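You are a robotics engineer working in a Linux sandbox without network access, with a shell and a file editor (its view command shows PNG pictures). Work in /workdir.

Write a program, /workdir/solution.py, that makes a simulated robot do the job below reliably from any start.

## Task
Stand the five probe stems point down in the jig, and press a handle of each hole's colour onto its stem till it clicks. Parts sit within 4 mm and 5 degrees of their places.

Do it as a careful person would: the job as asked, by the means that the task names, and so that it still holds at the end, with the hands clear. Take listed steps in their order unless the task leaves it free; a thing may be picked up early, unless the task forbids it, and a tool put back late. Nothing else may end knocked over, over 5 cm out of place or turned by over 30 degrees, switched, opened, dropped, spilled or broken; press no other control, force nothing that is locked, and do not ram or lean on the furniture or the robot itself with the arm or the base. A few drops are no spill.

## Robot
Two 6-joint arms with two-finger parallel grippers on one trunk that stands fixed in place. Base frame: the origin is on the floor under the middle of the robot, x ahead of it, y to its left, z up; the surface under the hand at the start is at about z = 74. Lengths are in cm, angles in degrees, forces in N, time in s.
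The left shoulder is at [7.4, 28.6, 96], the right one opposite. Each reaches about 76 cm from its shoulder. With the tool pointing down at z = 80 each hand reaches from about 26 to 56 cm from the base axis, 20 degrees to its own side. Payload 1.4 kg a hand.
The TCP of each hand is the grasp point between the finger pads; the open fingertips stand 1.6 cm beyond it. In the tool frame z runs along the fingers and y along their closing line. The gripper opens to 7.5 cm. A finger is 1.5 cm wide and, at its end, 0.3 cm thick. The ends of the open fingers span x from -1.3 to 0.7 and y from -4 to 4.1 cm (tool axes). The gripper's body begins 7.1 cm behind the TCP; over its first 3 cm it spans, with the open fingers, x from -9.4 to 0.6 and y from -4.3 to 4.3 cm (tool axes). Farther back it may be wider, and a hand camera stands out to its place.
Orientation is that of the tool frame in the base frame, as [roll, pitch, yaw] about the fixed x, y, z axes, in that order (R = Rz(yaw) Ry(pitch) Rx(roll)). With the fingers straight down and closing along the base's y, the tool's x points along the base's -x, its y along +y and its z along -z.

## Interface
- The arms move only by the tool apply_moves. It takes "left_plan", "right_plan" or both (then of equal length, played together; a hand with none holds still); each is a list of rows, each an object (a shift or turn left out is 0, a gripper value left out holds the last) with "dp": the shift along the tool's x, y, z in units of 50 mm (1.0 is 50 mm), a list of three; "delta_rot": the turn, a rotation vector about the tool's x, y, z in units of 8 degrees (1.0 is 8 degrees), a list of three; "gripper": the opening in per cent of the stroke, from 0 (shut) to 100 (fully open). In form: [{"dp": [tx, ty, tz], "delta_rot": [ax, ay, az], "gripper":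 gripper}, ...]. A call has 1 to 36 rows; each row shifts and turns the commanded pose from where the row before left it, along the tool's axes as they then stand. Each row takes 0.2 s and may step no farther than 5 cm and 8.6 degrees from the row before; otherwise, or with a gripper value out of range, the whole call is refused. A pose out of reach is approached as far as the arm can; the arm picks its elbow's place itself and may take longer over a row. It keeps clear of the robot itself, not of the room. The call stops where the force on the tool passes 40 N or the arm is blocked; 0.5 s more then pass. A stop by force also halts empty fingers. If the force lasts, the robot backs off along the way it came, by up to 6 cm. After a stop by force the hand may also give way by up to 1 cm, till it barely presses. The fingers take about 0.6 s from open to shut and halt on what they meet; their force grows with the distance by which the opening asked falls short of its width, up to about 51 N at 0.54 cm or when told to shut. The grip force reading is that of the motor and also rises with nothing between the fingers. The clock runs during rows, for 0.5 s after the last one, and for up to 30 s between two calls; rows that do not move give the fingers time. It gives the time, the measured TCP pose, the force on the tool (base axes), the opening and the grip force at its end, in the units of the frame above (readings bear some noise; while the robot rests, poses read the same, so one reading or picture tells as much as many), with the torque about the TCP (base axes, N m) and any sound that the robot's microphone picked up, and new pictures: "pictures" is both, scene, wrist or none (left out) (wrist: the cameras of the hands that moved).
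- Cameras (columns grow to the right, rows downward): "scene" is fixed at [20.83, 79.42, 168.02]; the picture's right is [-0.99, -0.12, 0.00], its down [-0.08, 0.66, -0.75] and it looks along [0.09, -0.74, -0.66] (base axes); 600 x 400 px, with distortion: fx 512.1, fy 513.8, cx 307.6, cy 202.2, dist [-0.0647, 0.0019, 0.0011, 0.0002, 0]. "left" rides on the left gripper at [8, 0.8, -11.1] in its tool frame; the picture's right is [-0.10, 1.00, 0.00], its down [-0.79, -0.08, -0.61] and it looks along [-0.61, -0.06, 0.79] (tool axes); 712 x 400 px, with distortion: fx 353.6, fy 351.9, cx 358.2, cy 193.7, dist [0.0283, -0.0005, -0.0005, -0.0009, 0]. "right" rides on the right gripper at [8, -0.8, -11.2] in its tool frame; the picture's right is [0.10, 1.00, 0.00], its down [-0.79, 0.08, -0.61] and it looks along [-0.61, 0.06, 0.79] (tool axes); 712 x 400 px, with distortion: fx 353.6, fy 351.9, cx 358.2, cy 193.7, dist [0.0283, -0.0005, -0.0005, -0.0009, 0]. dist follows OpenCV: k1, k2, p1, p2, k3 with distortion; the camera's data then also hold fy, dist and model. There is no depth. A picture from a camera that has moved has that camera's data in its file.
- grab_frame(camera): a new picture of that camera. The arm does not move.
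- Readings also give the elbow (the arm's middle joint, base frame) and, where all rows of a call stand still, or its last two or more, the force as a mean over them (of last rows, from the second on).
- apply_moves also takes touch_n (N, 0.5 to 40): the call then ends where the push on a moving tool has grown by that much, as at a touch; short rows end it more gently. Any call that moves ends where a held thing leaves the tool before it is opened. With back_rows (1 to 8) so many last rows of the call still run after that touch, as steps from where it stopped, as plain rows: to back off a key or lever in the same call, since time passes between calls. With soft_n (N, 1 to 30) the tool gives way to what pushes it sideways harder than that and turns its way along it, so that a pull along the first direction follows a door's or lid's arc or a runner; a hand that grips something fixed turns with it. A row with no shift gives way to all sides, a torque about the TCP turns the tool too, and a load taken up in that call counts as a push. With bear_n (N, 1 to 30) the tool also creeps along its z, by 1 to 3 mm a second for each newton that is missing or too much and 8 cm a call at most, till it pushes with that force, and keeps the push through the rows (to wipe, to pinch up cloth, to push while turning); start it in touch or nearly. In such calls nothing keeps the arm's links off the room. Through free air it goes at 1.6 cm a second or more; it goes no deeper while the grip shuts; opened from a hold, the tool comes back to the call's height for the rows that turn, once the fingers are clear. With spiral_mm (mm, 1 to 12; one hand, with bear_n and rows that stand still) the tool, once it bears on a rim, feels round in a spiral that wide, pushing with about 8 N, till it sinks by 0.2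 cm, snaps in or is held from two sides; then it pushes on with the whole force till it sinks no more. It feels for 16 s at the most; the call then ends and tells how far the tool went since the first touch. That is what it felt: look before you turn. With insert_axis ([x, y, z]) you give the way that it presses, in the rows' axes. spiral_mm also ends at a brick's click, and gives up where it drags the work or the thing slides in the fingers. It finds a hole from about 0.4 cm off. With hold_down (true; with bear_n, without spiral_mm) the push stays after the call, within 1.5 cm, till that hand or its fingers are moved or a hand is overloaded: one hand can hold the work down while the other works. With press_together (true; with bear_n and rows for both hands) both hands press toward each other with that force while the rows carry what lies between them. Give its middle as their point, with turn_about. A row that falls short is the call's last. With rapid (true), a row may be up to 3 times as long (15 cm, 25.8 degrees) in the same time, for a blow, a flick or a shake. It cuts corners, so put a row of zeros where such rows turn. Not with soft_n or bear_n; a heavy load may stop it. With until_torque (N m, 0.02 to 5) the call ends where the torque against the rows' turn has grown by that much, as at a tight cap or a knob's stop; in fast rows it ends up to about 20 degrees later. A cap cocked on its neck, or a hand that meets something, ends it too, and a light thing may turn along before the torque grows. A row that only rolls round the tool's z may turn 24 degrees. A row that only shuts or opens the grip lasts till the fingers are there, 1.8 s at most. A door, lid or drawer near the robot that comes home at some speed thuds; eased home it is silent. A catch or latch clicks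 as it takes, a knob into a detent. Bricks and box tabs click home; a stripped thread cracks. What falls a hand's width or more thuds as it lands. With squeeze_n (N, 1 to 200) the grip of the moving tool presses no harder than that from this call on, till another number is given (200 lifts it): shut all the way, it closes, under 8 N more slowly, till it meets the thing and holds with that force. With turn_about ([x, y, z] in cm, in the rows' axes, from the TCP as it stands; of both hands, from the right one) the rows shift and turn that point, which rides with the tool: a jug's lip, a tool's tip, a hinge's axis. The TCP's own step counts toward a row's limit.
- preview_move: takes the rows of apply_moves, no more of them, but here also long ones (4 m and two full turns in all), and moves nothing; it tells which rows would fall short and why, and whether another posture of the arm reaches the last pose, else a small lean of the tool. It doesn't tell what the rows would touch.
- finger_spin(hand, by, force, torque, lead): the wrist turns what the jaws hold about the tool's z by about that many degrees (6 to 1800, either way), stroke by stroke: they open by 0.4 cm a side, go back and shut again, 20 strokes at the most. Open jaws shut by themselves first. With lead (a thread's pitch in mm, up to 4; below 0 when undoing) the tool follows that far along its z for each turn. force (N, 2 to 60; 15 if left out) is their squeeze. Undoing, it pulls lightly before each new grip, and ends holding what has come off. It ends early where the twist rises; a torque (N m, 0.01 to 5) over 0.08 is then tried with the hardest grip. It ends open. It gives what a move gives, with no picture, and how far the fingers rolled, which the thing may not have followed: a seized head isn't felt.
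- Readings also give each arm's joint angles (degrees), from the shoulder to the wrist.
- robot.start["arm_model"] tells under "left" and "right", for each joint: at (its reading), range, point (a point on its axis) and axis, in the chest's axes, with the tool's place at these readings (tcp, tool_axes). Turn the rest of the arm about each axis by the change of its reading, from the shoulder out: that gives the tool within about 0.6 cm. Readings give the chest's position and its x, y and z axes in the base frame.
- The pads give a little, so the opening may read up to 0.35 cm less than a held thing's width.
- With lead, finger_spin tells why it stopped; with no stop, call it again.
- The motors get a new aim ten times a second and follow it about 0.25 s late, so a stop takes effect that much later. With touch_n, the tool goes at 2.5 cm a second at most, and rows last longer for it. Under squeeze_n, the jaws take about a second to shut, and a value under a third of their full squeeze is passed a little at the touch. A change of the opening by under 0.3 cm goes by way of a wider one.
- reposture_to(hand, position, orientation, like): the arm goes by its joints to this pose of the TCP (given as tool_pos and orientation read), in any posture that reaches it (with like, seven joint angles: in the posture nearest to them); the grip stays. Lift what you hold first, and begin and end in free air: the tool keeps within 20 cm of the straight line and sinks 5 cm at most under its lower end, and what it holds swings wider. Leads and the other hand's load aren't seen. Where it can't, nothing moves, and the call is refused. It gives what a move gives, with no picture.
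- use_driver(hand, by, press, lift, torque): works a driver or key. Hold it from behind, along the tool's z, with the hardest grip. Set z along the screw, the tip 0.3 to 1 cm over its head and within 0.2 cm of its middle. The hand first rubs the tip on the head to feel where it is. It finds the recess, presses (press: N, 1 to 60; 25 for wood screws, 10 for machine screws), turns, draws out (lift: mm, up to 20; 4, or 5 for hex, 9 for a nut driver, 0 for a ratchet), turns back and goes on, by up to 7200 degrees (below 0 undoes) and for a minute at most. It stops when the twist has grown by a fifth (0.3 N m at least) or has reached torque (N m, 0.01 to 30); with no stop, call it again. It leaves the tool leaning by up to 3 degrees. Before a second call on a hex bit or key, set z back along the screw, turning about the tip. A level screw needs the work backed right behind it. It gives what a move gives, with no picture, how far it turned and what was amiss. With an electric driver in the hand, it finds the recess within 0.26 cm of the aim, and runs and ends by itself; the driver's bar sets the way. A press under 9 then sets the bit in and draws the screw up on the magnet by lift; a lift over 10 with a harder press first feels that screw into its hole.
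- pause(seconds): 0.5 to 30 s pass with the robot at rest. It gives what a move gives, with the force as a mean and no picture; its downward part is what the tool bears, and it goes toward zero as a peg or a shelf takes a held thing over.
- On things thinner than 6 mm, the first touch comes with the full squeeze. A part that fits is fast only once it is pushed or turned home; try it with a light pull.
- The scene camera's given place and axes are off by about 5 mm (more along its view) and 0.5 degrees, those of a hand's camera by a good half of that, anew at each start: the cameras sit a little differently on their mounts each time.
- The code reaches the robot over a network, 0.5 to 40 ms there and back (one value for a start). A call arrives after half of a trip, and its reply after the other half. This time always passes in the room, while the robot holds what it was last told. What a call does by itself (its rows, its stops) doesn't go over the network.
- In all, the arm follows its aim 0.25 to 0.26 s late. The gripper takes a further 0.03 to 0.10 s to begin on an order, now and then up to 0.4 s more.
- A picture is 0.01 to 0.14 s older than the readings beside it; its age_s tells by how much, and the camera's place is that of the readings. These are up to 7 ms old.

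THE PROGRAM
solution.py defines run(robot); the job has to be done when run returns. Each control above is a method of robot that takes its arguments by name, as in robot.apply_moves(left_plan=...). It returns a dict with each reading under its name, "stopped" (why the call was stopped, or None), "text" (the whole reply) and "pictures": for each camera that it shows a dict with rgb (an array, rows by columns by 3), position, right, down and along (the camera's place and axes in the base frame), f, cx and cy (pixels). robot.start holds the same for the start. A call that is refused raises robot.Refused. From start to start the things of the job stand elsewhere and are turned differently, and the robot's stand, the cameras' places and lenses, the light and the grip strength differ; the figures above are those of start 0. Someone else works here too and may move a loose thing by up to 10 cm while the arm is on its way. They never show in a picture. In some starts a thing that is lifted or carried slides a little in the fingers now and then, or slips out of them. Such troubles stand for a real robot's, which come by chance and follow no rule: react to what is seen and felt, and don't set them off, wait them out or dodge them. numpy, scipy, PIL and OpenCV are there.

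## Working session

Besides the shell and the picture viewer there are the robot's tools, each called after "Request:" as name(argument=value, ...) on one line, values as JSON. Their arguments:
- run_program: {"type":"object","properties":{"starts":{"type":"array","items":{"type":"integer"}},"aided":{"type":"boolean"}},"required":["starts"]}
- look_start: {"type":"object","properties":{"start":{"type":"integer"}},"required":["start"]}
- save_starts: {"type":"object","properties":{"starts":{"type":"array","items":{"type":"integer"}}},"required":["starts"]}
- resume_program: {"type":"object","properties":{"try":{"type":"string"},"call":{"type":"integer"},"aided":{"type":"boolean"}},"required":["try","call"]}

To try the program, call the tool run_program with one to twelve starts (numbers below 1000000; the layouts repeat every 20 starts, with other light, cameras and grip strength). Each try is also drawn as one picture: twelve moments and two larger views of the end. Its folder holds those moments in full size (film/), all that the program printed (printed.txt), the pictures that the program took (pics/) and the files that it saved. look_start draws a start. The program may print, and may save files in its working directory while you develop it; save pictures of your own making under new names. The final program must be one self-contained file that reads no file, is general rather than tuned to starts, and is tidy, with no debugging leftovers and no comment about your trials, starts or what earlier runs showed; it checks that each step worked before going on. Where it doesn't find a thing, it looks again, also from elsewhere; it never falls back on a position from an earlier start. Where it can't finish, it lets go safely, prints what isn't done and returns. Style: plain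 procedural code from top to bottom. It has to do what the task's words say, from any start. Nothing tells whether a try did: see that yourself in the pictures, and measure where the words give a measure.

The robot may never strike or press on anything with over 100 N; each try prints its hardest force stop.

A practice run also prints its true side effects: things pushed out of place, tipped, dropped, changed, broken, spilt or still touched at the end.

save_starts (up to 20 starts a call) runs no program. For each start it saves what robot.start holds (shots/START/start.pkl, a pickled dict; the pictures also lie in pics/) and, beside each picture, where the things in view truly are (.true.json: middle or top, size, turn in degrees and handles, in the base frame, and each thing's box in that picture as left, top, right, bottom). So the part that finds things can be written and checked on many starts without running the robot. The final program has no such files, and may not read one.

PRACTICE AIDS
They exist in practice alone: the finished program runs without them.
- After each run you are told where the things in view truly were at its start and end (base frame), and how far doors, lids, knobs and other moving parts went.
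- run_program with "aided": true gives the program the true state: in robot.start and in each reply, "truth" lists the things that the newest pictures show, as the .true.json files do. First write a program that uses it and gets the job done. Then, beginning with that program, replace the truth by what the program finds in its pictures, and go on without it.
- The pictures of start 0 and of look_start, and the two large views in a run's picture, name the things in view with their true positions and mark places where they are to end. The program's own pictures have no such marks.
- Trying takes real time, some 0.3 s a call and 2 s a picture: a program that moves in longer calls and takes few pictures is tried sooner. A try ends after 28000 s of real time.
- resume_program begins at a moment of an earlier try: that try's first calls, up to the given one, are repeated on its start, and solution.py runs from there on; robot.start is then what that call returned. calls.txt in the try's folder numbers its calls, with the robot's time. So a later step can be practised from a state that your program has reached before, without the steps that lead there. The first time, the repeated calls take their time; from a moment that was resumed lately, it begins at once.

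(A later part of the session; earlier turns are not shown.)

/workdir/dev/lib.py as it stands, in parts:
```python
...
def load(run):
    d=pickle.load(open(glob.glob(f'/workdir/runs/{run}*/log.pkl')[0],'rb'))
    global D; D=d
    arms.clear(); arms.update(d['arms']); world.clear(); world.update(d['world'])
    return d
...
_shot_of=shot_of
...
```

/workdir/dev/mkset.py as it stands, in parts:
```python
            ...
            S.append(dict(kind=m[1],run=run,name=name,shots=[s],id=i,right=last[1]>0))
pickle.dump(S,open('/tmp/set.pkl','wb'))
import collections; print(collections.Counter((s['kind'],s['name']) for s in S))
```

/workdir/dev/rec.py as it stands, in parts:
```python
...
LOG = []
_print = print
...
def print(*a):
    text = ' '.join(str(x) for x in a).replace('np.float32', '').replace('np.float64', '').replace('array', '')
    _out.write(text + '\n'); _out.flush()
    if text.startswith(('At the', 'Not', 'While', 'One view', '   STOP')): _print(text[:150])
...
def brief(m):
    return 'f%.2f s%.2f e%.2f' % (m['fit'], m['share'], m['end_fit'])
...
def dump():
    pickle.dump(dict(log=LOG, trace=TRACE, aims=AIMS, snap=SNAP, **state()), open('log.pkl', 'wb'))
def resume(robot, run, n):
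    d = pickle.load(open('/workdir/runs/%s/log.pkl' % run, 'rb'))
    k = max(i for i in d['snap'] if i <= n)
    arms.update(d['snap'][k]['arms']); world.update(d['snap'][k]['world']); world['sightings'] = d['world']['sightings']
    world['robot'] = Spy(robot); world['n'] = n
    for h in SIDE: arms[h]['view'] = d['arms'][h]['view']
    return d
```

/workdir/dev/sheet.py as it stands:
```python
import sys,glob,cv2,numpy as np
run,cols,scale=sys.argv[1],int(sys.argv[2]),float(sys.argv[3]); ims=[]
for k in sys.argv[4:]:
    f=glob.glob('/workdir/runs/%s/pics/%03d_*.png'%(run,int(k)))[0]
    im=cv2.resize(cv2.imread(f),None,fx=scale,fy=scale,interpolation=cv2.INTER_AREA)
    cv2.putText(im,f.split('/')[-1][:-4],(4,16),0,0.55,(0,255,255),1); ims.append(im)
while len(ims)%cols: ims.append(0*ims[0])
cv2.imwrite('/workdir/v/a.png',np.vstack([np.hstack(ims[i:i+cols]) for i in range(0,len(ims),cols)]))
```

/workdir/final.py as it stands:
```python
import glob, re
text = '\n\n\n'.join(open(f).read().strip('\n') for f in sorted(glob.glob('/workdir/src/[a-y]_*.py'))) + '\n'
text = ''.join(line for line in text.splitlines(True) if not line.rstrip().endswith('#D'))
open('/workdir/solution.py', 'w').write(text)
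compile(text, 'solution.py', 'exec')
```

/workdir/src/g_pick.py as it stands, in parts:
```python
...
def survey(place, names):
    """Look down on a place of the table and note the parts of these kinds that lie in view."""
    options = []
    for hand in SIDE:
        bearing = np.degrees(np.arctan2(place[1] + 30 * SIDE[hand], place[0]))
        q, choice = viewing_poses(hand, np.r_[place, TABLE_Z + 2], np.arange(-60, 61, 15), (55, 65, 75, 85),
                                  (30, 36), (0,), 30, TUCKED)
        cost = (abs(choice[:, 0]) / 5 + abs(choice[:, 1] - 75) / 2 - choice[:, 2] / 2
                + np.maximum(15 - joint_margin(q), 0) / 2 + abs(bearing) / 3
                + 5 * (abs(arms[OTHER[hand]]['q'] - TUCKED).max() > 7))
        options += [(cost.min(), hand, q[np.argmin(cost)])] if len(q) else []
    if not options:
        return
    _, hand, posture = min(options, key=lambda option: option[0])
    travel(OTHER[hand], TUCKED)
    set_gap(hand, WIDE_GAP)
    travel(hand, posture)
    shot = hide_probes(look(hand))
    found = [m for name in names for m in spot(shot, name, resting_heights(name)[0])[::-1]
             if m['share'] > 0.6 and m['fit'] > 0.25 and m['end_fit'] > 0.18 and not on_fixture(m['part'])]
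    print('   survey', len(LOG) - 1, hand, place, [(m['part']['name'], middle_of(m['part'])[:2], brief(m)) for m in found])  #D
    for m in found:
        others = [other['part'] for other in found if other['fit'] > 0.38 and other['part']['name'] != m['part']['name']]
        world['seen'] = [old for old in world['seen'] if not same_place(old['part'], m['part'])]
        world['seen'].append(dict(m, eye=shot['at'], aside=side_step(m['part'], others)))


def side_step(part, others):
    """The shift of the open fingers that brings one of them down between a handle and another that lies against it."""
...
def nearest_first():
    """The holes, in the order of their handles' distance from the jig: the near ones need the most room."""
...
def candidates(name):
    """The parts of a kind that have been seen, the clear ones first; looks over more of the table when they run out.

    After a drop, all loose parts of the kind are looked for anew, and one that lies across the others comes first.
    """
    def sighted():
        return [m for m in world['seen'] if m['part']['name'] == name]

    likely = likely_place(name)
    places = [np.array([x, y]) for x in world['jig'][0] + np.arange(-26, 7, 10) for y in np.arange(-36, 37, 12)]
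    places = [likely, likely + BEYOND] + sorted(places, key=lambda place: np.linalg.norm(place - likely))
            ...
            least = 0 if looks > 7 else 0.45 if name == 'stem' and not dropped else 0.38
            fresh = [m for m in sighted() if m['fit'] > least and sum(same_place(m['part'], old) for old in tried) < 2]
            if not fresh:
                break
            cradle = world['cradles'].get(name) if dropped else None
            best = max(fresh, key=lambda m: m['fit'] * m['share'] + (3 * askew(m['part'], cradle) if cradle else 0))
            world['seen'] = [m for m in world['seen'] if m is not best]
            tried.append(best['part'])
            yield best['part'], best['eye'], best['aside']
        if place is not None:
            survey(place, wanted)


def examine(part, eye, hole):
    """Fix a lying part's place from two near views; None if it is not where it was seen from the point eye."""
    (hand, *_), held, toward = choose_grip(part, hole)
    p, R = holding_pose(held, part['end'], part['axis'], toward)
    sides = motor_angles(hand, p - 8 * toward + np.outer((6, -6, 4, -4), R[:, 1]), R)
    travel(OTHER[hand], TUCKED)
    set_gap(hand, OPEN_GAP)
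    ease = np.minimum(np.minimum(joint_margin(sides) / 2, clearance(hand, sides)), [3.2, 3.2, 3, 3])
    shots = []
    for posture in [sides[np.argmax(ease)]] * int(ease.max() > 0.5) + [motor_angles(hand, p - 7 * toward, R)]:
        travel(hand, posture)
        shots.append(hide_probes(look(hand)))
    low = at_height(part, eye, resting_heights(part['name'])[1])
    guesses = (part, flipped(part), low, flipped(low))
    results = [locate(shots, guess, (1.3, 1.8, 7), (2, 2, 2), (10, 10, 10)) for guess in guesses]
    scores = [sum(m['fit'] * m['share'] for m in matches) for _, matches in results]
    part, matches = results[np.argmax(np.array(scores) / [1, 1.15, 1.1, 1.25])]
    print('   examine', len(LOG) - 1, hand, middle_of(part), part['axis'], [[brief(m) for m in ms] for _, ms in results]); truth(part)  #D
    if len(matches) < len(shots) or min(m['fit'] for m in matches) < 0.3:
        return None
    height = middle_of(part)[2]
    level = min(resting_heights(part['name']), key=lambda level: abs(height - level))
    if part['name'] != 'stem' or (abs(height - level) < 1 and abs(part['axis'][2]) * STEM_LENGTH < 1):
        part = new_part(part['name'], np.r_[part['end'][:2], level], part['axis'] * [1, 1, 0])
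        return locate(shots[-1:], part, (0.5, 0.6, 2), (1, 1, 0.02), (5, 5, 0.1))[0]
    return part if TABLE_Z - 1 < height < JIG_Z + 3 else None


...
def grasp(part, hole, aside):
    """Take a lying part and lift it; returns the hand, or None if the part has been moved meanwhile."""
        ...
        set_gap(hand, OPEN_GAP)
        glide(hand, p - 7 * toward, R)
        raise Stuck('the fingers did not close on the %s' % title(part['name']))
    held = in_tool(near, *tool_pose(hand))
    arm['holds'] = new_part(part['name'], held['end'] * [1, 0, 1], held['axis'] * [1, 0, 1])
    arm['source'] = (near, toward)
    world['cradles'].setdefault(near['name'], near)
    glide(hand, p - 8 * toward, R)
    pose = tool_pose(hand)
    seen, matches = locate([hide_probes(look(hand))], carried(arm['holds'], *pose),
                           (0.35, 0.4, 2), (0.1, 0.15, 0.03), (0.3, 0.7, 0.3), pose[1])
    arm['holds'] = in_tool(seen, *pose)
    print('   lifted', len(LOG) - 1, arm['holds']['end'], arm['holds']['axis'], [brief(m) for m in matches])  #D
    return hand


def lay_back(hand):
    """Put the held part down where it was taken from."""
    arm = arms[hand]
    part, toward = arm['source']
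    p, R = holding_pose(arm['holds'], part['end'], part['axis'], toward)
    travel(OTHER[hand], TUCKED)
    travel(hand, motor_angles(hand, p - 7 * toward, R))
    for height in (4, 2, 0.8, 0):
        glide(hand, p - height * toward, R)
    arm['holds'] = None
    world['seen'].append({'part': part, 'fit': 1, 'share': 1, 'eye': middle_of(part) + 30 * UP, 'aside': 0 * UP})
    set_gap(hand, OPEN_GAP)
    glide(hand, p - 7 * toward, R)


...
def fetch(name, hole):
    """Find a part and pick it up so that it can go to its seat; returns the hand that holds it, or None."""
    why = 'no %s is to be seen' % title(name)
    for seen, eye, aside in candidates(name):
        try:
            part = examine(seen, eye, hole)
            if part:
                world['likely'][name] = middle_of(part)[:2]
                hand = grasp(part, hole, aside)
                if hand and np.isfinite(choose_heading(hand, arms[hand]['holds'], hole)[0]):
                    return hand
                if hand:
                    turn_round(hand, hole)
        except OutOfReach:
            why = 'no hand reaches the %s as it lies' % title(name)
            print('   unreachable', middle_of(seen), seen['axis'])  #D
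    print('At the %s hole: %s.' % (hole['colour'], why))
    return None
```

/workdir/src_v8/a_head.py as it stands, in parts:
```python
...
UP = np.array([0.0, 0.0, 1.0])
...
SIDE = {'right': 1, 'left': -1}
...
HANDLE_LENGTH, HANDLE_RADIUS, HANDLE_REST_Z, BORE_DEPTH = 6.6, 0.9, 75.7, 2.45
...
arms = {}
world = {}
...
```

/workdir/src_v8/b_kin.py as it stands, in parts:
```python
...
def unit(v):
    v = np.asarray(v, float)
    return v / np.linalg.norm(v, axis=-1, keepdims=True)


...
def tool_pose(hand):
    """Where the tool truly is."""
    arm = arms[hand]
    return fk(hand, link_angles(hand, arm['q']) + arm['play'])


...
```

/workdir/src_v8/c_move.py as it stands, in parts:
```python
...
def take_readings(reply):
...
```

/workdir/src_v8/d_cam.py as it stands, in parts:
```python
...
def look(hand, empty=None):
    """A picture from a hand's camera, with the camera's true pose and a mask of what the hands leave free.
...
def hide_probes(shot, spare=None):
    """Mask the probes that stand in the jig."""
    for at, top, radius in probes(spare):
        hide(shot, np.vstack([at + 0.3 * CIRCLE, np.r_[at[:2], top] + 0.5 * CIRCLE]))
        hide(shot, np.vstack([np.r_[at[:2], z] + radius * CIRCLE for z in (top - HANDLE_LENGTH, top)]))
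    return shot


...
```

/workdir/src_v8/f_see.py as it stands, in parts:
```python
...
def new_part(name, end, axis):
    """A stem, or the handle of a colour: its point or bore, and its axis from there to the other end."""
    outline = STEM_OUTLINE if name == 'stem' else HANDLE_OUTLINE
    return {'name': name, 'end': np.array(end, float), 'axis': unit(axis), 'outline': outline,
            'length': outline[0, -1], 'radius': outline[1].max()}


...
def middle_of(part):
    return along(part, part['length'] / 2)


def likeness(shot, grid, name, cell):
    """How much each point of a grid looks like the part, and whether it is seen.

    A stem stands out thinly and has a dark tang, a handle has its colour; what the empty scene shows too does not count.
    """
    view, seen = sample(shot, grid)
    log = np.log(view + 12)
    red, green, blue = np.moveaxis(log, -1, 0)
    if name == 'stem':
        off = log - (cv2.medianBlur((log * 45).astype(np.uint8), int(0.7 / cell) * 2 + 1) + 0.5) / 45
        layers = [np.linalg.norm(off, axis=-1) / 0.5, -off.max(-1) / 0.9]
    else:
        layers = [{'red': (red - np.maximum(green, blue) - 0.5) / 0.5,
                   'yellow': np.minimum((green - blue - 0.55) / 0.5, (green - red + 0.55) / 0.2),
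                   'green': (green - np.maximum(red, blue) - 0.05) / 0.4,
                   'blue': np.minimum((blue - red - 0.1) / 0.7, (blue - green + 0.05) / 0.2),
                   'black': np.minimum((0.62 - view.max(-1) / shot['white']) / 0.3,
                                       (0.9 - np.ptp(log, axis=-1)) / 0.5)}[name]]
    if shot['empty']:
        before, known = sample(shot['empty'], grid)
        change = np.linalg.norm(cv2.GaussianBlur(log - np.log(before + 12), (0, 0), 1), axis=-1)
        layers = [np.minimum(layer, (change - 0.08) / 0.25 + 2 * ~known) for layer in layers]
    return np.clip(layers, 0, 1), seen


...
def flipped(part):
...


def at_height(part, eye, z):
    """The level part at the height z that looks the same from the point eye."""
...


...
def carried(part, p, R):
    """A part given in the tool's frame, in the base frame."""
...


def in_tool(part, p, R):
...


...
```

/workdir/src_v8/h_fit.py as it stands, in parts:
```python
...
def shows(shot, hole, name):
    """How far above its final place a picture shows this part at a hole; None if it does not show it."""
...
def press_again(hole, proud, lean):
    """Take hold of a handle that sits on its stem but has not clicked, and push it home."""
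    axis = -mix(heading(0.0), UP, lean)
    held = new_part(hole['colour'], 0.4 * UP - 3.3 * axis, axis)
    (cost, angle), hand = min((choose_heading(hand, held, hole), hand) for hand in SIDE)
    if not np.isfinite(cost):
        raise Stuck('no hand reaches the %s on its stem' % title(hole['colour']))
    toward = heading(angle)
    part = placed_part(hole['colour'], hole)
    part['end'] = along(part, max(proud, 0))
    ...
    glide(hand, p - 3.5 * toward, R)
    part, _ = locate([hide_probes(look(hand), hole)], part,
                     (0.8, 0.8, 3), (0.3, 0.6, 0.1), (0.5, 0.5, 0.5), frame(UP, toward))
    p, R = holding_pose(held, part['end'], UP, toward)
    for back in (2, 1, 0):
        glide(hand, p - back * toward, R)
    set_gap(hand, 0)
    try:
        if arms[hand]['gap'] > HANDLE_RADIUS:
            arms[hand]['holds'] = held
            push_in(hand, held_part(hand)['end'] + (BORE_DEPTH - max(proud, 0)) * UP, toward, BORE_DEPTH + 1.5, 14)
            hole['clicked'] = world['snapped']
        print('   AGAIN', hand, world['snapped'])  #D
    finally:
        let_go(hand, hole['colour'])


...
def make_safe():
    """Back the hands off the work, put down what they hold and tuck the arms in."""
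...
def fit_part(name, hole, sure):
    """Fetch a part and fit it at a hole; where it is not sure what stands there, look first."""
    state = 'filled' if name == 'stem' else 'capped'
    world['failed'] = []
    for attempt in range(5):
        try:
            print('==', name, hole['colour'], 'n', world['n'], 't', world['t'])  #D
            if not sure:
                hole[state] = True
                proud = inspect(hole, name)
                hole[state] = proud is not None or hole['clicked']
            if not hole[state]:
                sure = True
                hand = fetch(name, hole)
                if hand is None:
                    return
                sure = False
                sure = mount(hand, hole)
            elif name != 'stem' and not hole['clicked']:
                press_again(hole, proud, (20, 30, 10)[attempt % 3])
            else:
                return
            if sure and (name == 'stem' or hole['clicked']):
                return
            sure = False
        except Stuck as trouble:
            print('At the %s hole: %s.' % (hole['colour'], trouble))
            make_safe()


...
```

```bash
cd /workdir/dev && cat > evalflip.py <<'E'
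import lib,sys,collections
from lib import *
from lib import _shot_of
S=pickle.load(open('/tmp/set.pkl','rb'))
src=open('/workdir/src/f_see.py').read()
old="(0.9 - np.ptp(log, axis=-1)) / 0.5"
def so(s):
    s=_shot_of(s); s['empty']=_shot_of(s['empty']) if s.get('empty') is not None else None; return s
var=sys.argv[1]
if var!='cur':
    assert old in src; exec(src.replace(old,var),lib.__dict__)
locate=lib.locate
R=collections.defaultdict(list)
for e in S:
    if e['name']!='black' and (var!='cur' or e['kind']!='lifted'): continue
    shots=[so(s) for s in e['shots']]
    if e['kind']=='examine':
        ax=unit(e['axis']*[1,1,0])*np.sign(e['axis'][1]); p=new_part(e['name'],np.r_[e['mid'][:2],75.7]-3.3*ax,ax)
        sc=[sum(m['fit']*m['share'] for m in locate(shots,g,(1.3,1.8,7),(2,2,2),(10,10,10))[1])/len(shots) for g in (p,flipped(p))]
    else:
        s=shots[0]; h=[h for h in SIDE if s['holds'][h]][0]; pose=s['tool'][h]; p=carried(s['holds'][h],*pose)
        if not e['right']: p=flipped(p)
        a=((0.35,0.4,2),(0.1,0.15,0.03),(0.3,0.7,0.3)) if e['kind']=='lifted' else ((1.3,1.3,6),(0.8,0.02,0.8),(8,0.1,8))
        sc=[sum(m['fit'] for m in locate(shots,g,*a,pose[1])[1]) for g in (p,flipped(p))]
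    R[e['kind'],e['name']].append((round(float(sc[0]/max(sc[1],.01)),2),round(float(sc[0]),2),e['run'][:3]+e['run'][9:]+':%d'%e['id']))
print(var)
for k,v in R.items(): print(' ',k,len(v),'ratio med %.2f'%np.median([x[0] for x in v]),'fit med %.2f min %.2f'%(np.median([x[1] for x in v]),min(x[1] for x in v)),sorted(v)[:5])
E
(python3 evalflip.py cur > /tmp/e0 &
python3 evalflip.py "np.minimum((0.9 - np.ptp(log, axis=-1)) / 0.5, (0.5 - red + blue) / 0.25)" > /tmp/e1; wait
python3 evalflip.py "(0.55 - np.ptp(log, axis=-1)) / 0.3" > /tmp/e2 &
python3 evalflip.py "(0.65 - np.ptp(log, axis=-1)) / 0.35" > /tmp/e3; wait); cat /tmp/e[0-3]
```

```text
cur
  ('examine', 'black') 46 ratio med 1.35 fit med 0.55 min 0.39 [(1.03, 0.47, '0387735:159'), (1.1, 0.49, '0387735:95'), (1.15, 0.41, '02518:150'), (1.17, 0.5, '02519:93'), (1.2, 0.39, '0387735:225')]
  ('lifted', 'black') 45 ratio med 1.54 fit med 0.70 min 0.37 [(1.04, 0.69, '03354:99'), (1.26, 0.37, '03244:73'), (1.26, 0.62, '02730:97'), (1.27, 0.64, '03241:102'), (1.29, 0.75, '0387735:161')]
  ('measure', 'black') 96 ratio med 1.37 fit med 0.67 min 0.34 [(0.84, 0.39, '03246:97'), (0.93, 0.4, '02734:101'), (0.96, 0.45, '0387735:105'), (0.99, 0.5, '03354:101'), (1.03, 0.42, '03359:100')]
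  ('lifted', 'blue') 43 ratio med 1.49 fit med 0.66 min 0.00 [(0.0, 0.0, '0248:92'), (1.13, 0.64, '03358:128'), (1.18, 0.65, '03241:126'), (1.24, 0.65, '02738:132'), (1.25, 0.64, '03354:126')]
  ('lifted', 'green') 43 ratio med 1.44 fit med 0.62 min 0.46 [(1.2, 0.46, '0248:111'), (1.22, 0.6, '03357:72'), (1.23, 0.58, '02519:71'), (1.24, 0.51, '0247:126'), (1.24, 0.61, '03359:73')]
  ('lifted', 'yellow') 43 ratio med 1.48 fit med 0.66 min 0.30 [(1.19, 0.55, '03350:115'), (1.24, 0.59, '03357:108'), (1.26, 0.67, '03244:109'), (1.28, 0.58, '03356:109'), (1.28, 0.59, '0242:108')]
  ('lifted', 'red') 43 ratio med 1.42 fit med 0.54 min 0.00 [(0.0, 0.0, '0248:135'), (1.08, 0.38, '03352:87'), (1.15, 0.43, '03356:85'), (1.18, 0.47, '02517:84'), (1.22, 0.57, '02528:112')]
np.minimum((0.9 - np.ptp(log, axis=-1)) / 0.5, (0.5 - red + blue) / 0.25)
  ('examine', 'black') 46 ratio med 1.13 fit med 0.48 min 0.29 [(0.92, 0.38, '03246:93'), (0.94, 0.37, '03355:100'), (0.96, 0.34, '03243:100'), (0.97, 0.4, '0387735:159'), (0.99, 0.4, '0387735:95')]
  ('lifted', 'black') 45 ratio med 1.34 fit med 0.58 min 0.37 [(1.04, 0.5, '03241:102'), (1.06, 0.68, '03354:99'), (1.15, 0.37, '02516:107'), (1.15, 0.62, '03245:100'), (1.18, 0.49, '03356:97')]
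  ('measure', 'black') 96 ratio med 1.31 fit med 0.61 min 0.00 [(0.0, 0.0, '03359:100'), (0.0, 0.0, '03359:99'), (0.87, 0.44, '03246:97'), (0.94, 0.46, '03350:105'), (0.97, 0.49, '03245:102')]
(0.55 - np.ptp(log, axis=-1)) / 0.3
  ('examine', 'black') 46 ratio med 1.18 fit med 0.49 min 0.28 [(0.8, 0.28, '02518:150'), (0.85, 0.34, '0387735:95'), (0.93, 0.37, '03355:100'), (0.93, 0.39, '0387735:159'), (1.0, 0.33, '03243:100')]
  ('lifted', 'black') 45 ratio med 1.39 fit med 0.59 min 0.37 [(1.05, 0.67, '03354:99'), (1.08, 0.51, '03241:102'), (1.18, 0.64, '03245:100'), (1.19, 0.59, '03243:102'), (1.2, 0.51, '03356:97')]
  ('measure', 'black') 96 ratio med 1.31 fit med 0.62 min 0.00 [(0.0, 0.0, '03359:99'), (0.84, 0.4, '03246:97'), (0.94, 0.45, '03350:105'), (0.96, 0.48, '03245:102'), (1.01, 0.33, '03357:98')]
(0.65 - np.ptp(log, axis=-1)) / 0.35
  ('examine', 'black') 46 ratio med 1.27 fit med 0.53 min 0.36 [(0.87, 0.36, '0387735:95'), (0.93, 0.36, '0387735:159'), (1.09, 0.43, '03243:100'), (1.09, 0.44, '03355:100'), (1.13, 0.48, '02516:105')]
  ('lifted', 'black') 45 ratio med 1.46 fit med 0.65 min 0.37 [(1.02, 0.66, '03354:99'), (1.16, 0.58, '03241:102'), (1.17, 0.45, '02516:107'), (1.19, 0.44, '0259:134'), (1.23, 0.65, '03243:102')]
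  ('measure', 'black') 96 ratio med 1.32 fit med 0.64 min 0.32 [(0.79, 0.37, '03246:97'), (0.95, 0.42, '02734:101'), (0.97, 0.44, '03350:105'), (0.99, 0.32, '03359:100'), (1.0, 0.45, '02518:154')]
```

```bash
cd /workdir && ls runs/037_start7735/pics | grep png | sort -n | sed -n '180,228p' | sed 's/.png//; s/_left/L/; s/_right/R/' | tr '\n' ' '; python3 dev/sheet.py 037_start7735 4 0.46 797 801 803 823 827 831 836 845 849 852 856 858
```

```text
781L 792R 797R 801R 802R 803L 823R 827L 831R 836L 845R 849L 852R 856R 858R 861R 867R 871L 875L 879L 880L 881R 892L 896L 897L 898R 910L 914L 915L 916R 927L 931L 932L 933R 946L 950L 954L 955L 956R 967L 972L 973L 974R 985L 989L 990L 991R 1003L 1007L 
```

View /workdir/v/a.png

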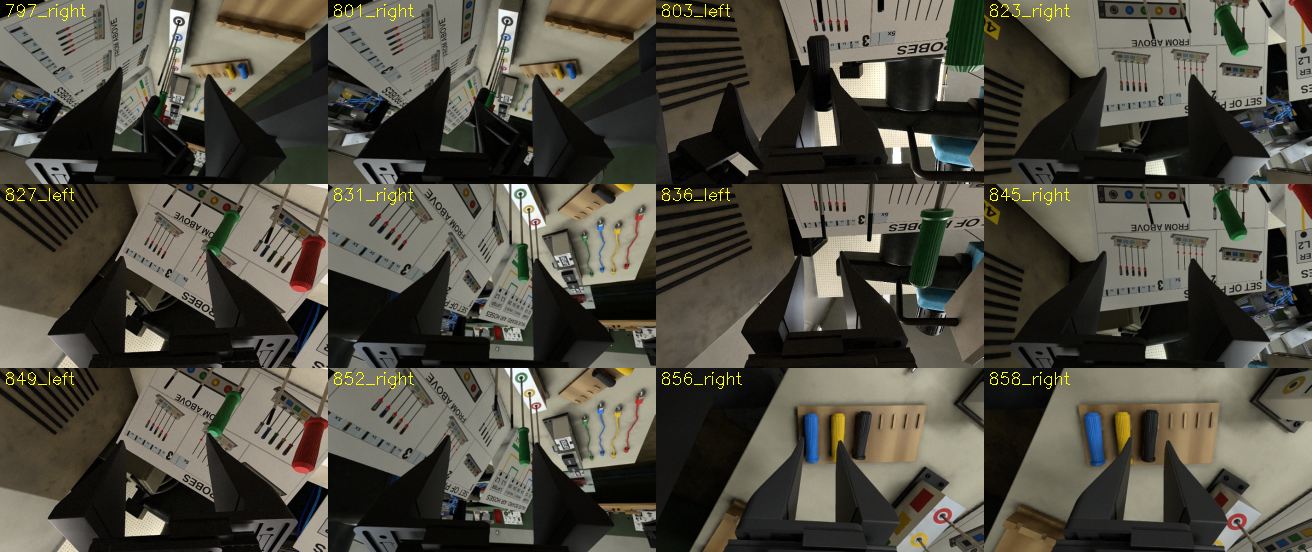

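```bash
cd /workdir && ls runs/037_start7735/pics | grep png | sort -n | sed -n '226,246p' | sed 's/.png//; s/_left/L/; s/_right/R/' | tr '\n' ' '; L=$(ls runs/037_start7735/pics | grep png | sort -n | sed -n '226,237p' | cut -d_ -f1); python3 dev/sheet.py 037_start7735 4 0.46 $L
```

```text
991R 1003L 1007L 1008L 1009R 1021L 1025L 1029L 1030L 1031R 1048L 1052R 1055L 1058R 1061L 1063L 1065L 1067L 1070L 1072L 1074L 
```

View /workdir/v/a.png

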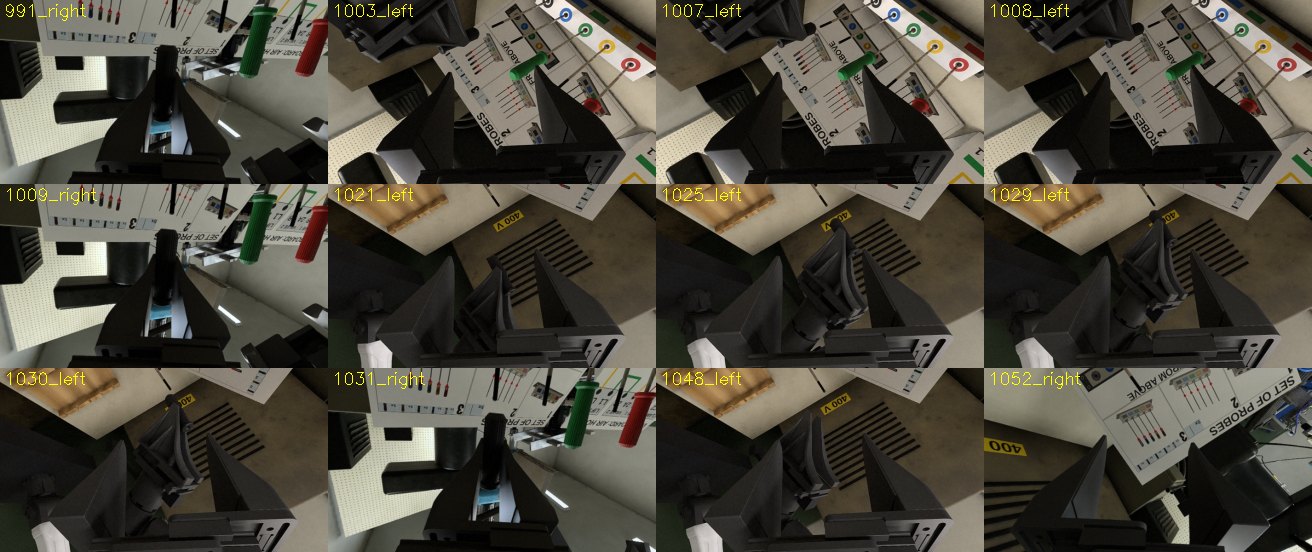

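```bash
cd /workdir && grep -h "PUSHED" runs/02[3-7]_*/log.txt runs/03[2358]_*/log.txt | grep -v stem | sed 's/.*deep //' | awk '{b=($1<0.9)?"<0.9":($1<3.65?"mid":">3.65"); c[b" "$2]++} END{for(k in c) print k,c[k]}'; grep -h AGAIN runs/02[3-7]_*/log.txt runs/03[2358]_*/log.txt | sort | uniq -c
python3 - <<'E'
p='/workdir/src/g_pick.py'; s=open(p).read()
def rep(a,b):
    global s
    assert s.count(a)==1,a
    s=s.replace(a,b)
rep("""        world['seen'].append(dict(m, eye=shot['at'], aside=side_step(m['part'], others)))
""","""        world['seen'].append(dict(m, eye=shot['at'], aside=side_step(m['part'], others), ends_known='stem' in names))
""")
rep("""    \"\"\"The parts of a kind that have been seen, the clear ones first; looks over more of the table when they run out.
""","""    \"\"\"The sightings of a kind of part, the clear ones first; looks over more of the table when they run out.
""")
rep("            yield best['part'], best['eye'], best['aside']\n","            yield best\n")
rep('''def examine(part, eye, hole):
    """Fix a lying part's place from two near views; None if it is not where it was seen from the point eye."""
''','''def examine(sighting, hole):
    """Fix a lying part's place, and which end is which, from two near views; None if it is not where it was seen."""
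    part = sighting['part']
''')
rep("low = at_height(part, eye, resting_heights","low = at_height(part, sighting['eye'], resting_heights")
rep("""    part, matches = results[np.argmax(np.array(scores) / [1, 1.15, 1.1, 1.25])]
""","""    doubt = [1, 1.15, 1.1, 1.25] if sighting['ends_known'] else [1, 1, 1.1, 1.1]
    part, matches = results[np.argmax(np.array(scores) / doubt)]
""")
rep("""    pose = tool_pose(hand)
    seen, matches = locate([hide_probes(look(hand))], carried(arm['holds'], *pose),
                           (0.35, 0.4, 2), (0.1, 0.15, 0.03), (0.3, 0.7, 0.3), pose[1])
    arm['holds'] = in_tool(seen, *pose)
    print('   lifted', len(LOG) - 1, arm['holds']['end'], arm['holds']['axis'], [brief(m) for m in matches])  #D
    return hand
""","""    check_hold(hand)
    return hand


def check_hold(hand):
    \"\"\"See with the hand's own camera how the lifted part lies in the fingers, and which end of a handle shows.\"\"\"
    arm, pose, shot = arms[hand], tool_pose(hand), hide_probes(look(hand))
    guess = carried(arm['holds'], *pose)
    results = [locate([shot], part, (0.35, 0.4, 2), (0.1, 0.15, 0.03), (0.3, 0.7, 0.3), pose[1])
               for part in (guess, flipped(guess))]
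    fits = [sum(m['fit'] for m in matches) for _, matches in results]
    other_way = guess['name'] != 'stem' and fits[1] > max(1.12 * fits[0], 0.4)
    arm['holds'] = in_tool(results[int(other_way)][0], *pose)
    if other_way:
        arm['source'] = (flipped(arm['source'][0]), arm['source'][1])
    print('   lifted', len(LOG) - 1, arm['holds']['end'], arm['holds']['axis'], np.array(fits), 'FLIP' * int(other_way))  #D
""")
rep("""    world['seen'].append({'part': part, 'fit': 1, 'share': 1, 'eye': middle_of(part) + 30 * UP, 'aside': 0 * UP})
""","""    world['seen'].append(dict(part=part, fit=1, share=1, eye=middle_of(part) + 30 * UP, aside=0 * UP, ends_known=True))
""")
rep("""    for seen, eye, aside in candidates(name):
        try:
            part = examine(seen, eye, hole)
""","""    for sighting in candidates(name):
        try:
            part = examine(sighting, hole)
""")
rep("hand = grasp(part, hole, aside)","hand = grasp(part, hole, sighting['aside'])")
rep("print('   unreachable', middle_of(seen), seen['axis'])","print('   unreachable', middle_of(sighting['part']), sighting['part']['axis'])")
open(p,'w').write(s)
E
grep -n "^def send" -A42 src/c_move.py
```

```text
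mid True 213
<0.9 False 29
mid False 2
      1    AGAIN left True
      1    AGAIN right True
33:def send(hand, postures, rest=1, gap=None):
34-    """Play motor angles as rows, one posture a row, with some rows at rest behind them."""
35-    arm = arms[hand]
36-    p, R = fk(hand, np.vstack([arm['aim'], *postures]))
37-    rows = [{'dp': (R[k].T @ (p[k + 1] - p[k]) / 5).tolist(), 'delta_rot': (turn_vector(R[k].T @ R[k + 1]) / 8).tolist()}
38-            for k in range(len(postures))] + [{'dp': [0, 0, 0]} for _ in range(rest)]
39-    if gap is not None:
40-        rows[0]['gripper'] = float(np.clip(gap / 7.5 * 100, 0, 100))
41-    for first in range(0, len(rows), 36):
42-        reply = order('apply_moves', **{hand + '_plan': rows[first:first + 36]})
43-        if reply['stopped']:
44-            for each in arms.values():
45-                each['aim'] = each['q']
46-            if arm['holds']:
47-                order('apply_moves', **{hand + '_plan': [{'gripper': 0}] * 3})
48-            break
49-        if 'out of reach' in reply['text']:
50-            arm['aim'] = arm['q']
51-            order('reposture_to', hand=hand, position=reply[hand + '_tool_pos'], orientation=reply[hand + '_orientation'],
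52-                  like=reply[hand + '_joint angles'])
53-            raise Stuck('the %s arm cannot go on' % hand)
54-    else:
55-        arm['aim'] = postures[-1] if len(postures) else arm['aim']
56-    check_holds()
57-    return reply
58-
59-
60-def between(hand, start, end, step=3.0):
61-    """Postures from start to end, close enough together for one row each."""
62-    p, R = fk(hand, np.linspace(start, end, 21))
63-    turns = np.linalg.norm(turn_vector(np.swapaxes(R[:-1], 1, 2) @ R[1:]), axis=1)
64-    longest = max(np.linalg.norm(np.diff(p, axis=0), axis=1).max() / step, turns.max() / (2.4 * step))
65-    return np.linspace(start, end, int(20 * longest) + 2)[1:]
66-
67-
68-def route(hand, start, goal):
69-    """Corners of a free way from one posture to another."""
70-    def free(a, b):
71-        path = np.linspace(a, b, int(abs(b - a).max() / 2.5) + 2)
72-        from_ends = np.minimum(abs(path - start).max(1) / 8 + at_ends[0], abs(path - goal).max(1) / 8 + at_ends[1])
73-        return (clearance(hand, path) >= np.minimum(2.0, from_ends - 0.3)).all()
74-
75-    at_ends = clearance(hand, np.array([start, goal]))
```

```bash
cd /workdir && python3 - <<'E'
p='/workdir/src/h_fit.py'; s=open(p).read()
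def rep(a,b):
    global s
    assert s.count(a)==1,a
    s=s.replace(a,b)
rep("""    try:
        if arms[hand]['gap'] > HANDLE_RADIUS:
""","""    hole['capped'] = arms[hand]['gap'] > HANDLE_RADIUS
    try:
        if hole['capped']:
""")
rep("""                press_again(hole, proud, (20, 30, 10)[attempt % 3])
""","""                press_again(hole, proud, (20, 30, 10)[attempt % 3])
                sure = not hole['capped']
""")
rep("""                return
            sure = False
        except""","""                return
            sure = sure and not hole[state]
        except""")
rep('''    """Take hold of a handle that sits on its stem but has not clicked, and push it home."""''',
'''    """Take hold of a handle that seems to sit on its stem but has not clicked, and push it home."""''')
open(p,'w').write(s)
E
cat > dev/wrongway.py <<'E'


_examine = examine; FOOLED = set()
def examine(sighting, hole):
    part = _examine(sighting, hole)
    if part and part['name'] not in FOOLED:
        FOOLED.add(part['name']); print('FOOL', part['name']); return flipped(part)
    return part
_inspect = inspect; GHOST = []
def inspect(hole, name):
    proud = _inspect(hole, name)
    if name == 'black' and not GHOST:
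        GHOST.append(1); print('GHOST'); return 0.0
    return proud
def run(robot):
    try:
        resume(robot, '038_start7735', 263)
        take_readings(robot.start)
        world['seen'] = []
        for hole in nearest_first():
            fit_part(hole['colour'], hole, hole['colour'] != 'black')
        make_safe()
        _print([(h['colour'], h['clicked']) for h in world['holes']])
    finally:
        dump()
E
./build.sh dev/wrongway.py; grep -n "== green green" runs/038_start7735/log.txt; sed -n 258,268p runs/038_start7735/calls.txt; grep -B8 "survey 68" runs/038_start7735/log.txt | cut -c1-120
```

```text
141:== green green n 265 t 442.6
258 425.9 s apply_moves
259 428.0 s apply_moves
260 428.0 s grab_frame
261 433.2 s apply_moves
262 436.3 s apply_moves
263 436.3 s grab_frame
264 442.6 s apply_moves
265 442.6 s grab_frame
266 451.4 s apply_moves
267 452.5 s apply_moves
268 457.8 s apply_moves
      push 251 deep 1.10 force 0.0 off [ 0.02 -0.07] tilt [0.14 0.03] lead [-0.28  1.36  0.7  -1.48  0.36 -0.54] F [-0.5
      push 252 deep 1.73 force 0.0 off [ 0.03 -0.06] tilt [ 0.07 -0.05] lead [-0.25  1.33  0.73 -1.57  0.2  -0.7 ] F [-0
      push 253 deep 2.31 force 0.0 off [ 0.01 -0.08] tilt [ 0.07 -0.05] lead [-0.22  1.43  0.7  -1.72  0.07 -0.91] F [-0
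      push 254 deep 2.93 force 0.0 off [ 0.03 -0.05] tilt [-0.16 -0.2 ] lead [-0.19  1.44  0.36 -1.13 -0.18 -0.81] F [-0
      push 255 deep 3.49 force 0.0 off [ 0.03 -0.02] tilt [-0.12  0.05] lead [-0.24  1.47 -0.58 -0.95 -0.19 -0.65] F [-1
      push 256 deep 4.18 force 0.0 off [0.01 0.02] tilt [-0.03  0.08] lead [-0.13  1.3  -0.55 -0.75 -0.05  0.44] F [-1.9
   PUSHED stem nudge [0. 0. 0.] deep 4.18 False
   shows 67 stem red f0.59 s0.79 e0.23 off -0.38
   survey 68 left [34.33  5.47] [('red', ([36.41,  9.59]), 'f0.78 s0.89 e0.64'), ('yellow', ([30.48,  5.63]), 'f0.73 s1.
```

Request:
resume_program(try="038_start7735", call=263)

```text
start 7735: the program ran to its end; ended at 1025 s after 366 calls; force stops 0; side effects: none; picture: runs/039_start7735/film.png
truly, at the start (base frame, cm): probe stem middle [24.7, -18.3, 76.6], turned 89.0 degrees; probe stem middle [28.3, -18.5, 76.6], turned 89.0 degrees; probe stem middle [31.9, -18.8, 76.6], turned 89.0 degrees; probe stem middle [35.5, -18.5, 76.6], turned 89.0 degrees; probe stem middle [39.1, -18.8, 76.6], turned 89.0 degrees; red handle middle [36.3, 9.3, 75.7], turned 116.0 degrees; yellow handle middle [30.3, 5.4, 75.7], turned 116.0 degrees; green handle middle [39.4, 11.2, 75.7], turned 116.0 degrees; blue handle middle [27.2, 3.5, 75.7], turned 116.0 degrees; black handle middle [33.3, 7.3, 75.7], turned 116.0 degrees; stem rest middle [31.9, -18.6, 75.4], turned -91.0 degrees; handle board middle [33.3, 7.3, 74.5], turned -58.0 degrees; red hose plug middle [25.2, 19.9, 74.7], turned 90.0 degrees; blue hose plug middle [33.8, 19.9, 74.7], turned 90.0 degrees; yellow hose plug middle [29.5, 23.9, 74.7], turned 90.0 degrees; green hose plug middle [38.1, 23.9, 74.7], turned 90.0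 degrees
truly, at the end (base frame, cm): probe stem middle [47.9, -5.1, 84.9], turned -168.0 degrees; probe stem middle [47.9, -14.7, 84.9], turned -160.0 degrees; probe stem middle [47.9, -9.8, 84.9], turned -168.0 degrees; probe stem middle [47.9, 4.6, 84.9], turned -164.0 degrees; probe stem middle [47.9, -0.2, 84.9], turned -166.0 degrees; red handle middle [47.7, 4.6, 95.7], turned -141.0 degrees; yellow handle middle [47.7, -0.2, 95.7], turned 178.0 degrees; green handle middle [47.7, -5.2, 95.7], turned -141.0 degrees; blue handle middle [47.7, -9.8, 95.7], turned -169.0 degrees; black handle middle [47.8, -14.8, 95.7], turned -150.0 degrees; yellow hose plug middle [29.5, 23.9, 74.7], turned 90.0 degrees; red hose plug middle [25.2, 19.9, 74.7], turned 90.0 degrees; stem rest middle [31.4, -18.6, 75.4], turned -91.0 degrees; blue hose plug middle [33.8, 19.9, 74.7], turned 90.0 degrees; green hose plug middle [38.1, 23.9, 74.7], turned 90.0 degrees; handle board middle [33.0, 8.2, 74.5], turned -54.0 degrees
[('black', True), ('blue', True), ('green', True), ('yellow', True), ('red', True)]
```

```bash
cd /workdir && grep -E "==|FOOL|GHOST|examine|lifted|TURN|AGAIN|PUSHED|At the|low " runs/039_start7735/log.txt | sed "s/ s[01]\.[0-9][0-9] e[-0-9.]*//g" | cut -c1-190
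```

```text
== green green n 266 t 444.8
   examine 3 right [39.62 11.61 75.79] [-0.55  0.84  0.01] [['f0.78', 'f0.86'], ['f0.52', 'f0.53'], ['f0.77', 'f0.84'], ['f0.52', 'f0.54']]
FOOL green
   low 4 [-0.12 -0.43  0.  ] ['f0.61']
   lifted 5 [-3.38  0.04  1.28] [ 1.   -0.01 -0.01] [0.57 0.9 ] FLIP
   TURN [39.47 11.26 75.7 ] [-0.53  0.85  0.  ] [39.47 11.26 75.7 ] [-0.53  0.85  0.  ] 50.75241660150594
   examine 7 right [39.56 11.46 75.81] [-0.53  0.85  0.01] [['f0.76', 'f0.84'], ['f0.50', 'f0.53'], ['f0.75', 'f0.82'], ['f0.50', 'f0.53']]
   low 8 [ 0.   -0.08 -0.  ] ['f0.87']
   lifted 9 [ 3.32 -0.03  1.47] [-0.99  0.03 -0.16] [0.68 0.42] 
   PUSHED green nudge [0. 0. 0.] deep 2.43 True
== red red n 337 t 559.2
   examine 19 right [36.48  9.51 75.79] [-0.54  0.84 -0.  ] [['f0.70', 'f0.82'], ['f0.47', 'f0.53'], ['f0.70', 'f0.81'], ['f0.50', 'f0.55']]
FOOL red
   low 20 [-0.04 -0.45  0.  ] ['f0.60']
   lifted 21 [-3.59 -0.04  0.75] [ 1.  0. -0.] [0.6  0.85] FLIP
   TURN [36.43  9.09 75.7 ] [-0.53  0.85  0.  ] [36.43  9.09 75.7 ] [-0.53  0.85  0.  ] 10.833333333333334
   examine 23 right [36.47  9.18 75.97] [-0.52  0.85  0.02] [['f0.69', 'f0.80'], ['f0.50', 'f0.55'], ['f0.68', 'f0.78'], ['f0.46', 'f0.50']]
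   low 24 [-0.04 -0.05 -0.  ] ['f0.86']
   lifted 25 [3.17 0.08 1.19] [-0.99  0.   -0.17] [0.58 0.41] 
   PUSHED red nudge [0. 0. 0.] deep 2.36 True
== black black n 406 t 663.0
GHOST
   AGAIN left True
== black black n 427 t 711.5
   examine 39 left [32.98  7.24 76.15] [-0.55  0.83  0.01] [['f0.44', 'f0.51'], ['f0.43', 'f0.57'], ['f0.44', 'f0.51'], ['f0.43', 'f0.55']]
FOOL black
   low 40 [ 0.13 -0.16  0.  ] ['f0.47']
   lifted 41 [-3.43 -0.08  0.17] [0.99 0.02 0.17] [0.57 0.82] FLIP
   TURN [33.21  6.93 75.7 ] [-0.51  0.86 -0.  ] [33.21  6.93 75.7 ] [-0.51  0.86 -0.  ] 7.668760322172943
   examine 43 right [33.    6.94 76.  ] [-0.52  0.85  0.01] [['f0.38', 'f0.53'], ['f0.33', 'f0.39'], ['f0.38', 'f0.50'], ['f0.35', 'f0.40']]
   low 44 [ 0.01 -0.03 -0.  ] ['f0.64']
   lifted 45 [2.7  0.17 1.93] [-0.94 -0.   -0.34] [0.76 0.45] 
   PUSHED black nudge [0. 0. 0.] deep 2.42 True
== yellow yellow n 493 t 804.1
   examine 55 right [29.98  5.33 76.01] [-0.58  0.81 -0.01] [['f0.78', 'f0.86'], ['f0.48', 'f0.57'], ['f0.74', 'f0.83'], ['f0.47', 'f0.57']]
FOOL yellow
   low 56 [ 0.28 -0.06  0.  ] ['f0.58']
   lifted 57 [-3.66  0.2  -0.48] [ 0.93 -0.03  0.35] [0.55 0.75] FLIP
   TURN [30.22  5.31 75.7 ] [-0.56  0.83  0.  ] [30.22  5.31 75.7 ] [ 0.56 -0.83 -0.  ] 16.276561447159377
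   examine 59 left [29.91  5.53 76.54] [ 0.57 -0.82  0.02] [['f0.78', 'f0.79'], ['f0.54', 'f0.54'], ['f0.76', 'f0.78'], ['f0.53', 'f0.53']]
   low 60 [ 0.13  0.07 -0.  ] ['f0.91']
   lifted 61 [ 2.72 -0.05  1.38] [-0.98 -0.   -0.17] [0.75 0.47] 
   PUSHED yellow nudge [0. 0. 0.] deep 2.27 True
   shows 69 yellow yellow f0.58 off -0.22
== blue blue n 560 t 909.0
   examine 71 right [27.33  3.63 75.87] [-0.57  0.82 -0.  ] [['f0.94', 'f0.94'], ['f0.63', 'f0.63'], ['f0.93', 'f0.93'], ['f0.59', 'f0.58']]
FOOL blue
   low 72 [ 0.35 -0.17  0.  ] ['f0.59']
   lifted 73 [-3.57  0.06 -0.46] [0.94 0.   0.35] [0.61 0.91] FLIP
   TURN [27.61  3.54 75.7 ] [-0.55  0.84  0.  ] [27.61  3.54 75.7 ] [ 0.55 -0.84 -0.  ] 16.282211468631765
   examine 75 left [27.64  3.12 75.78] [ 0.57 -0.82 -0.01] [['f0.94', 'f0.91'], ['f0.61', 'f0.63'], ['f0.92', 'f0.90'], ['f0.61', 'f0.61']]
   low 76 [ 0.02 -0.08  0.  ] ['f0.91']
   lifted 77 [3.22 0.05 1.4 ] [-0.99 -0.02 -0.16] [0.78 0.49] 
   PUSHED blue nudge [0. 0. 0.] deep 2.27 True
```

```bash
cd /workdir && python3 final.py && md5sum solution.py && awk 'length>125' solution.py | wc -l; grep -n "#D\|LOG\|truth\|open(\|pickle" solution.py; cp -r src src_v9; cp solution.py final_v3.py
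```

```text
0e18f55a3a4397517f26420acc956e21  solution.py
0
```

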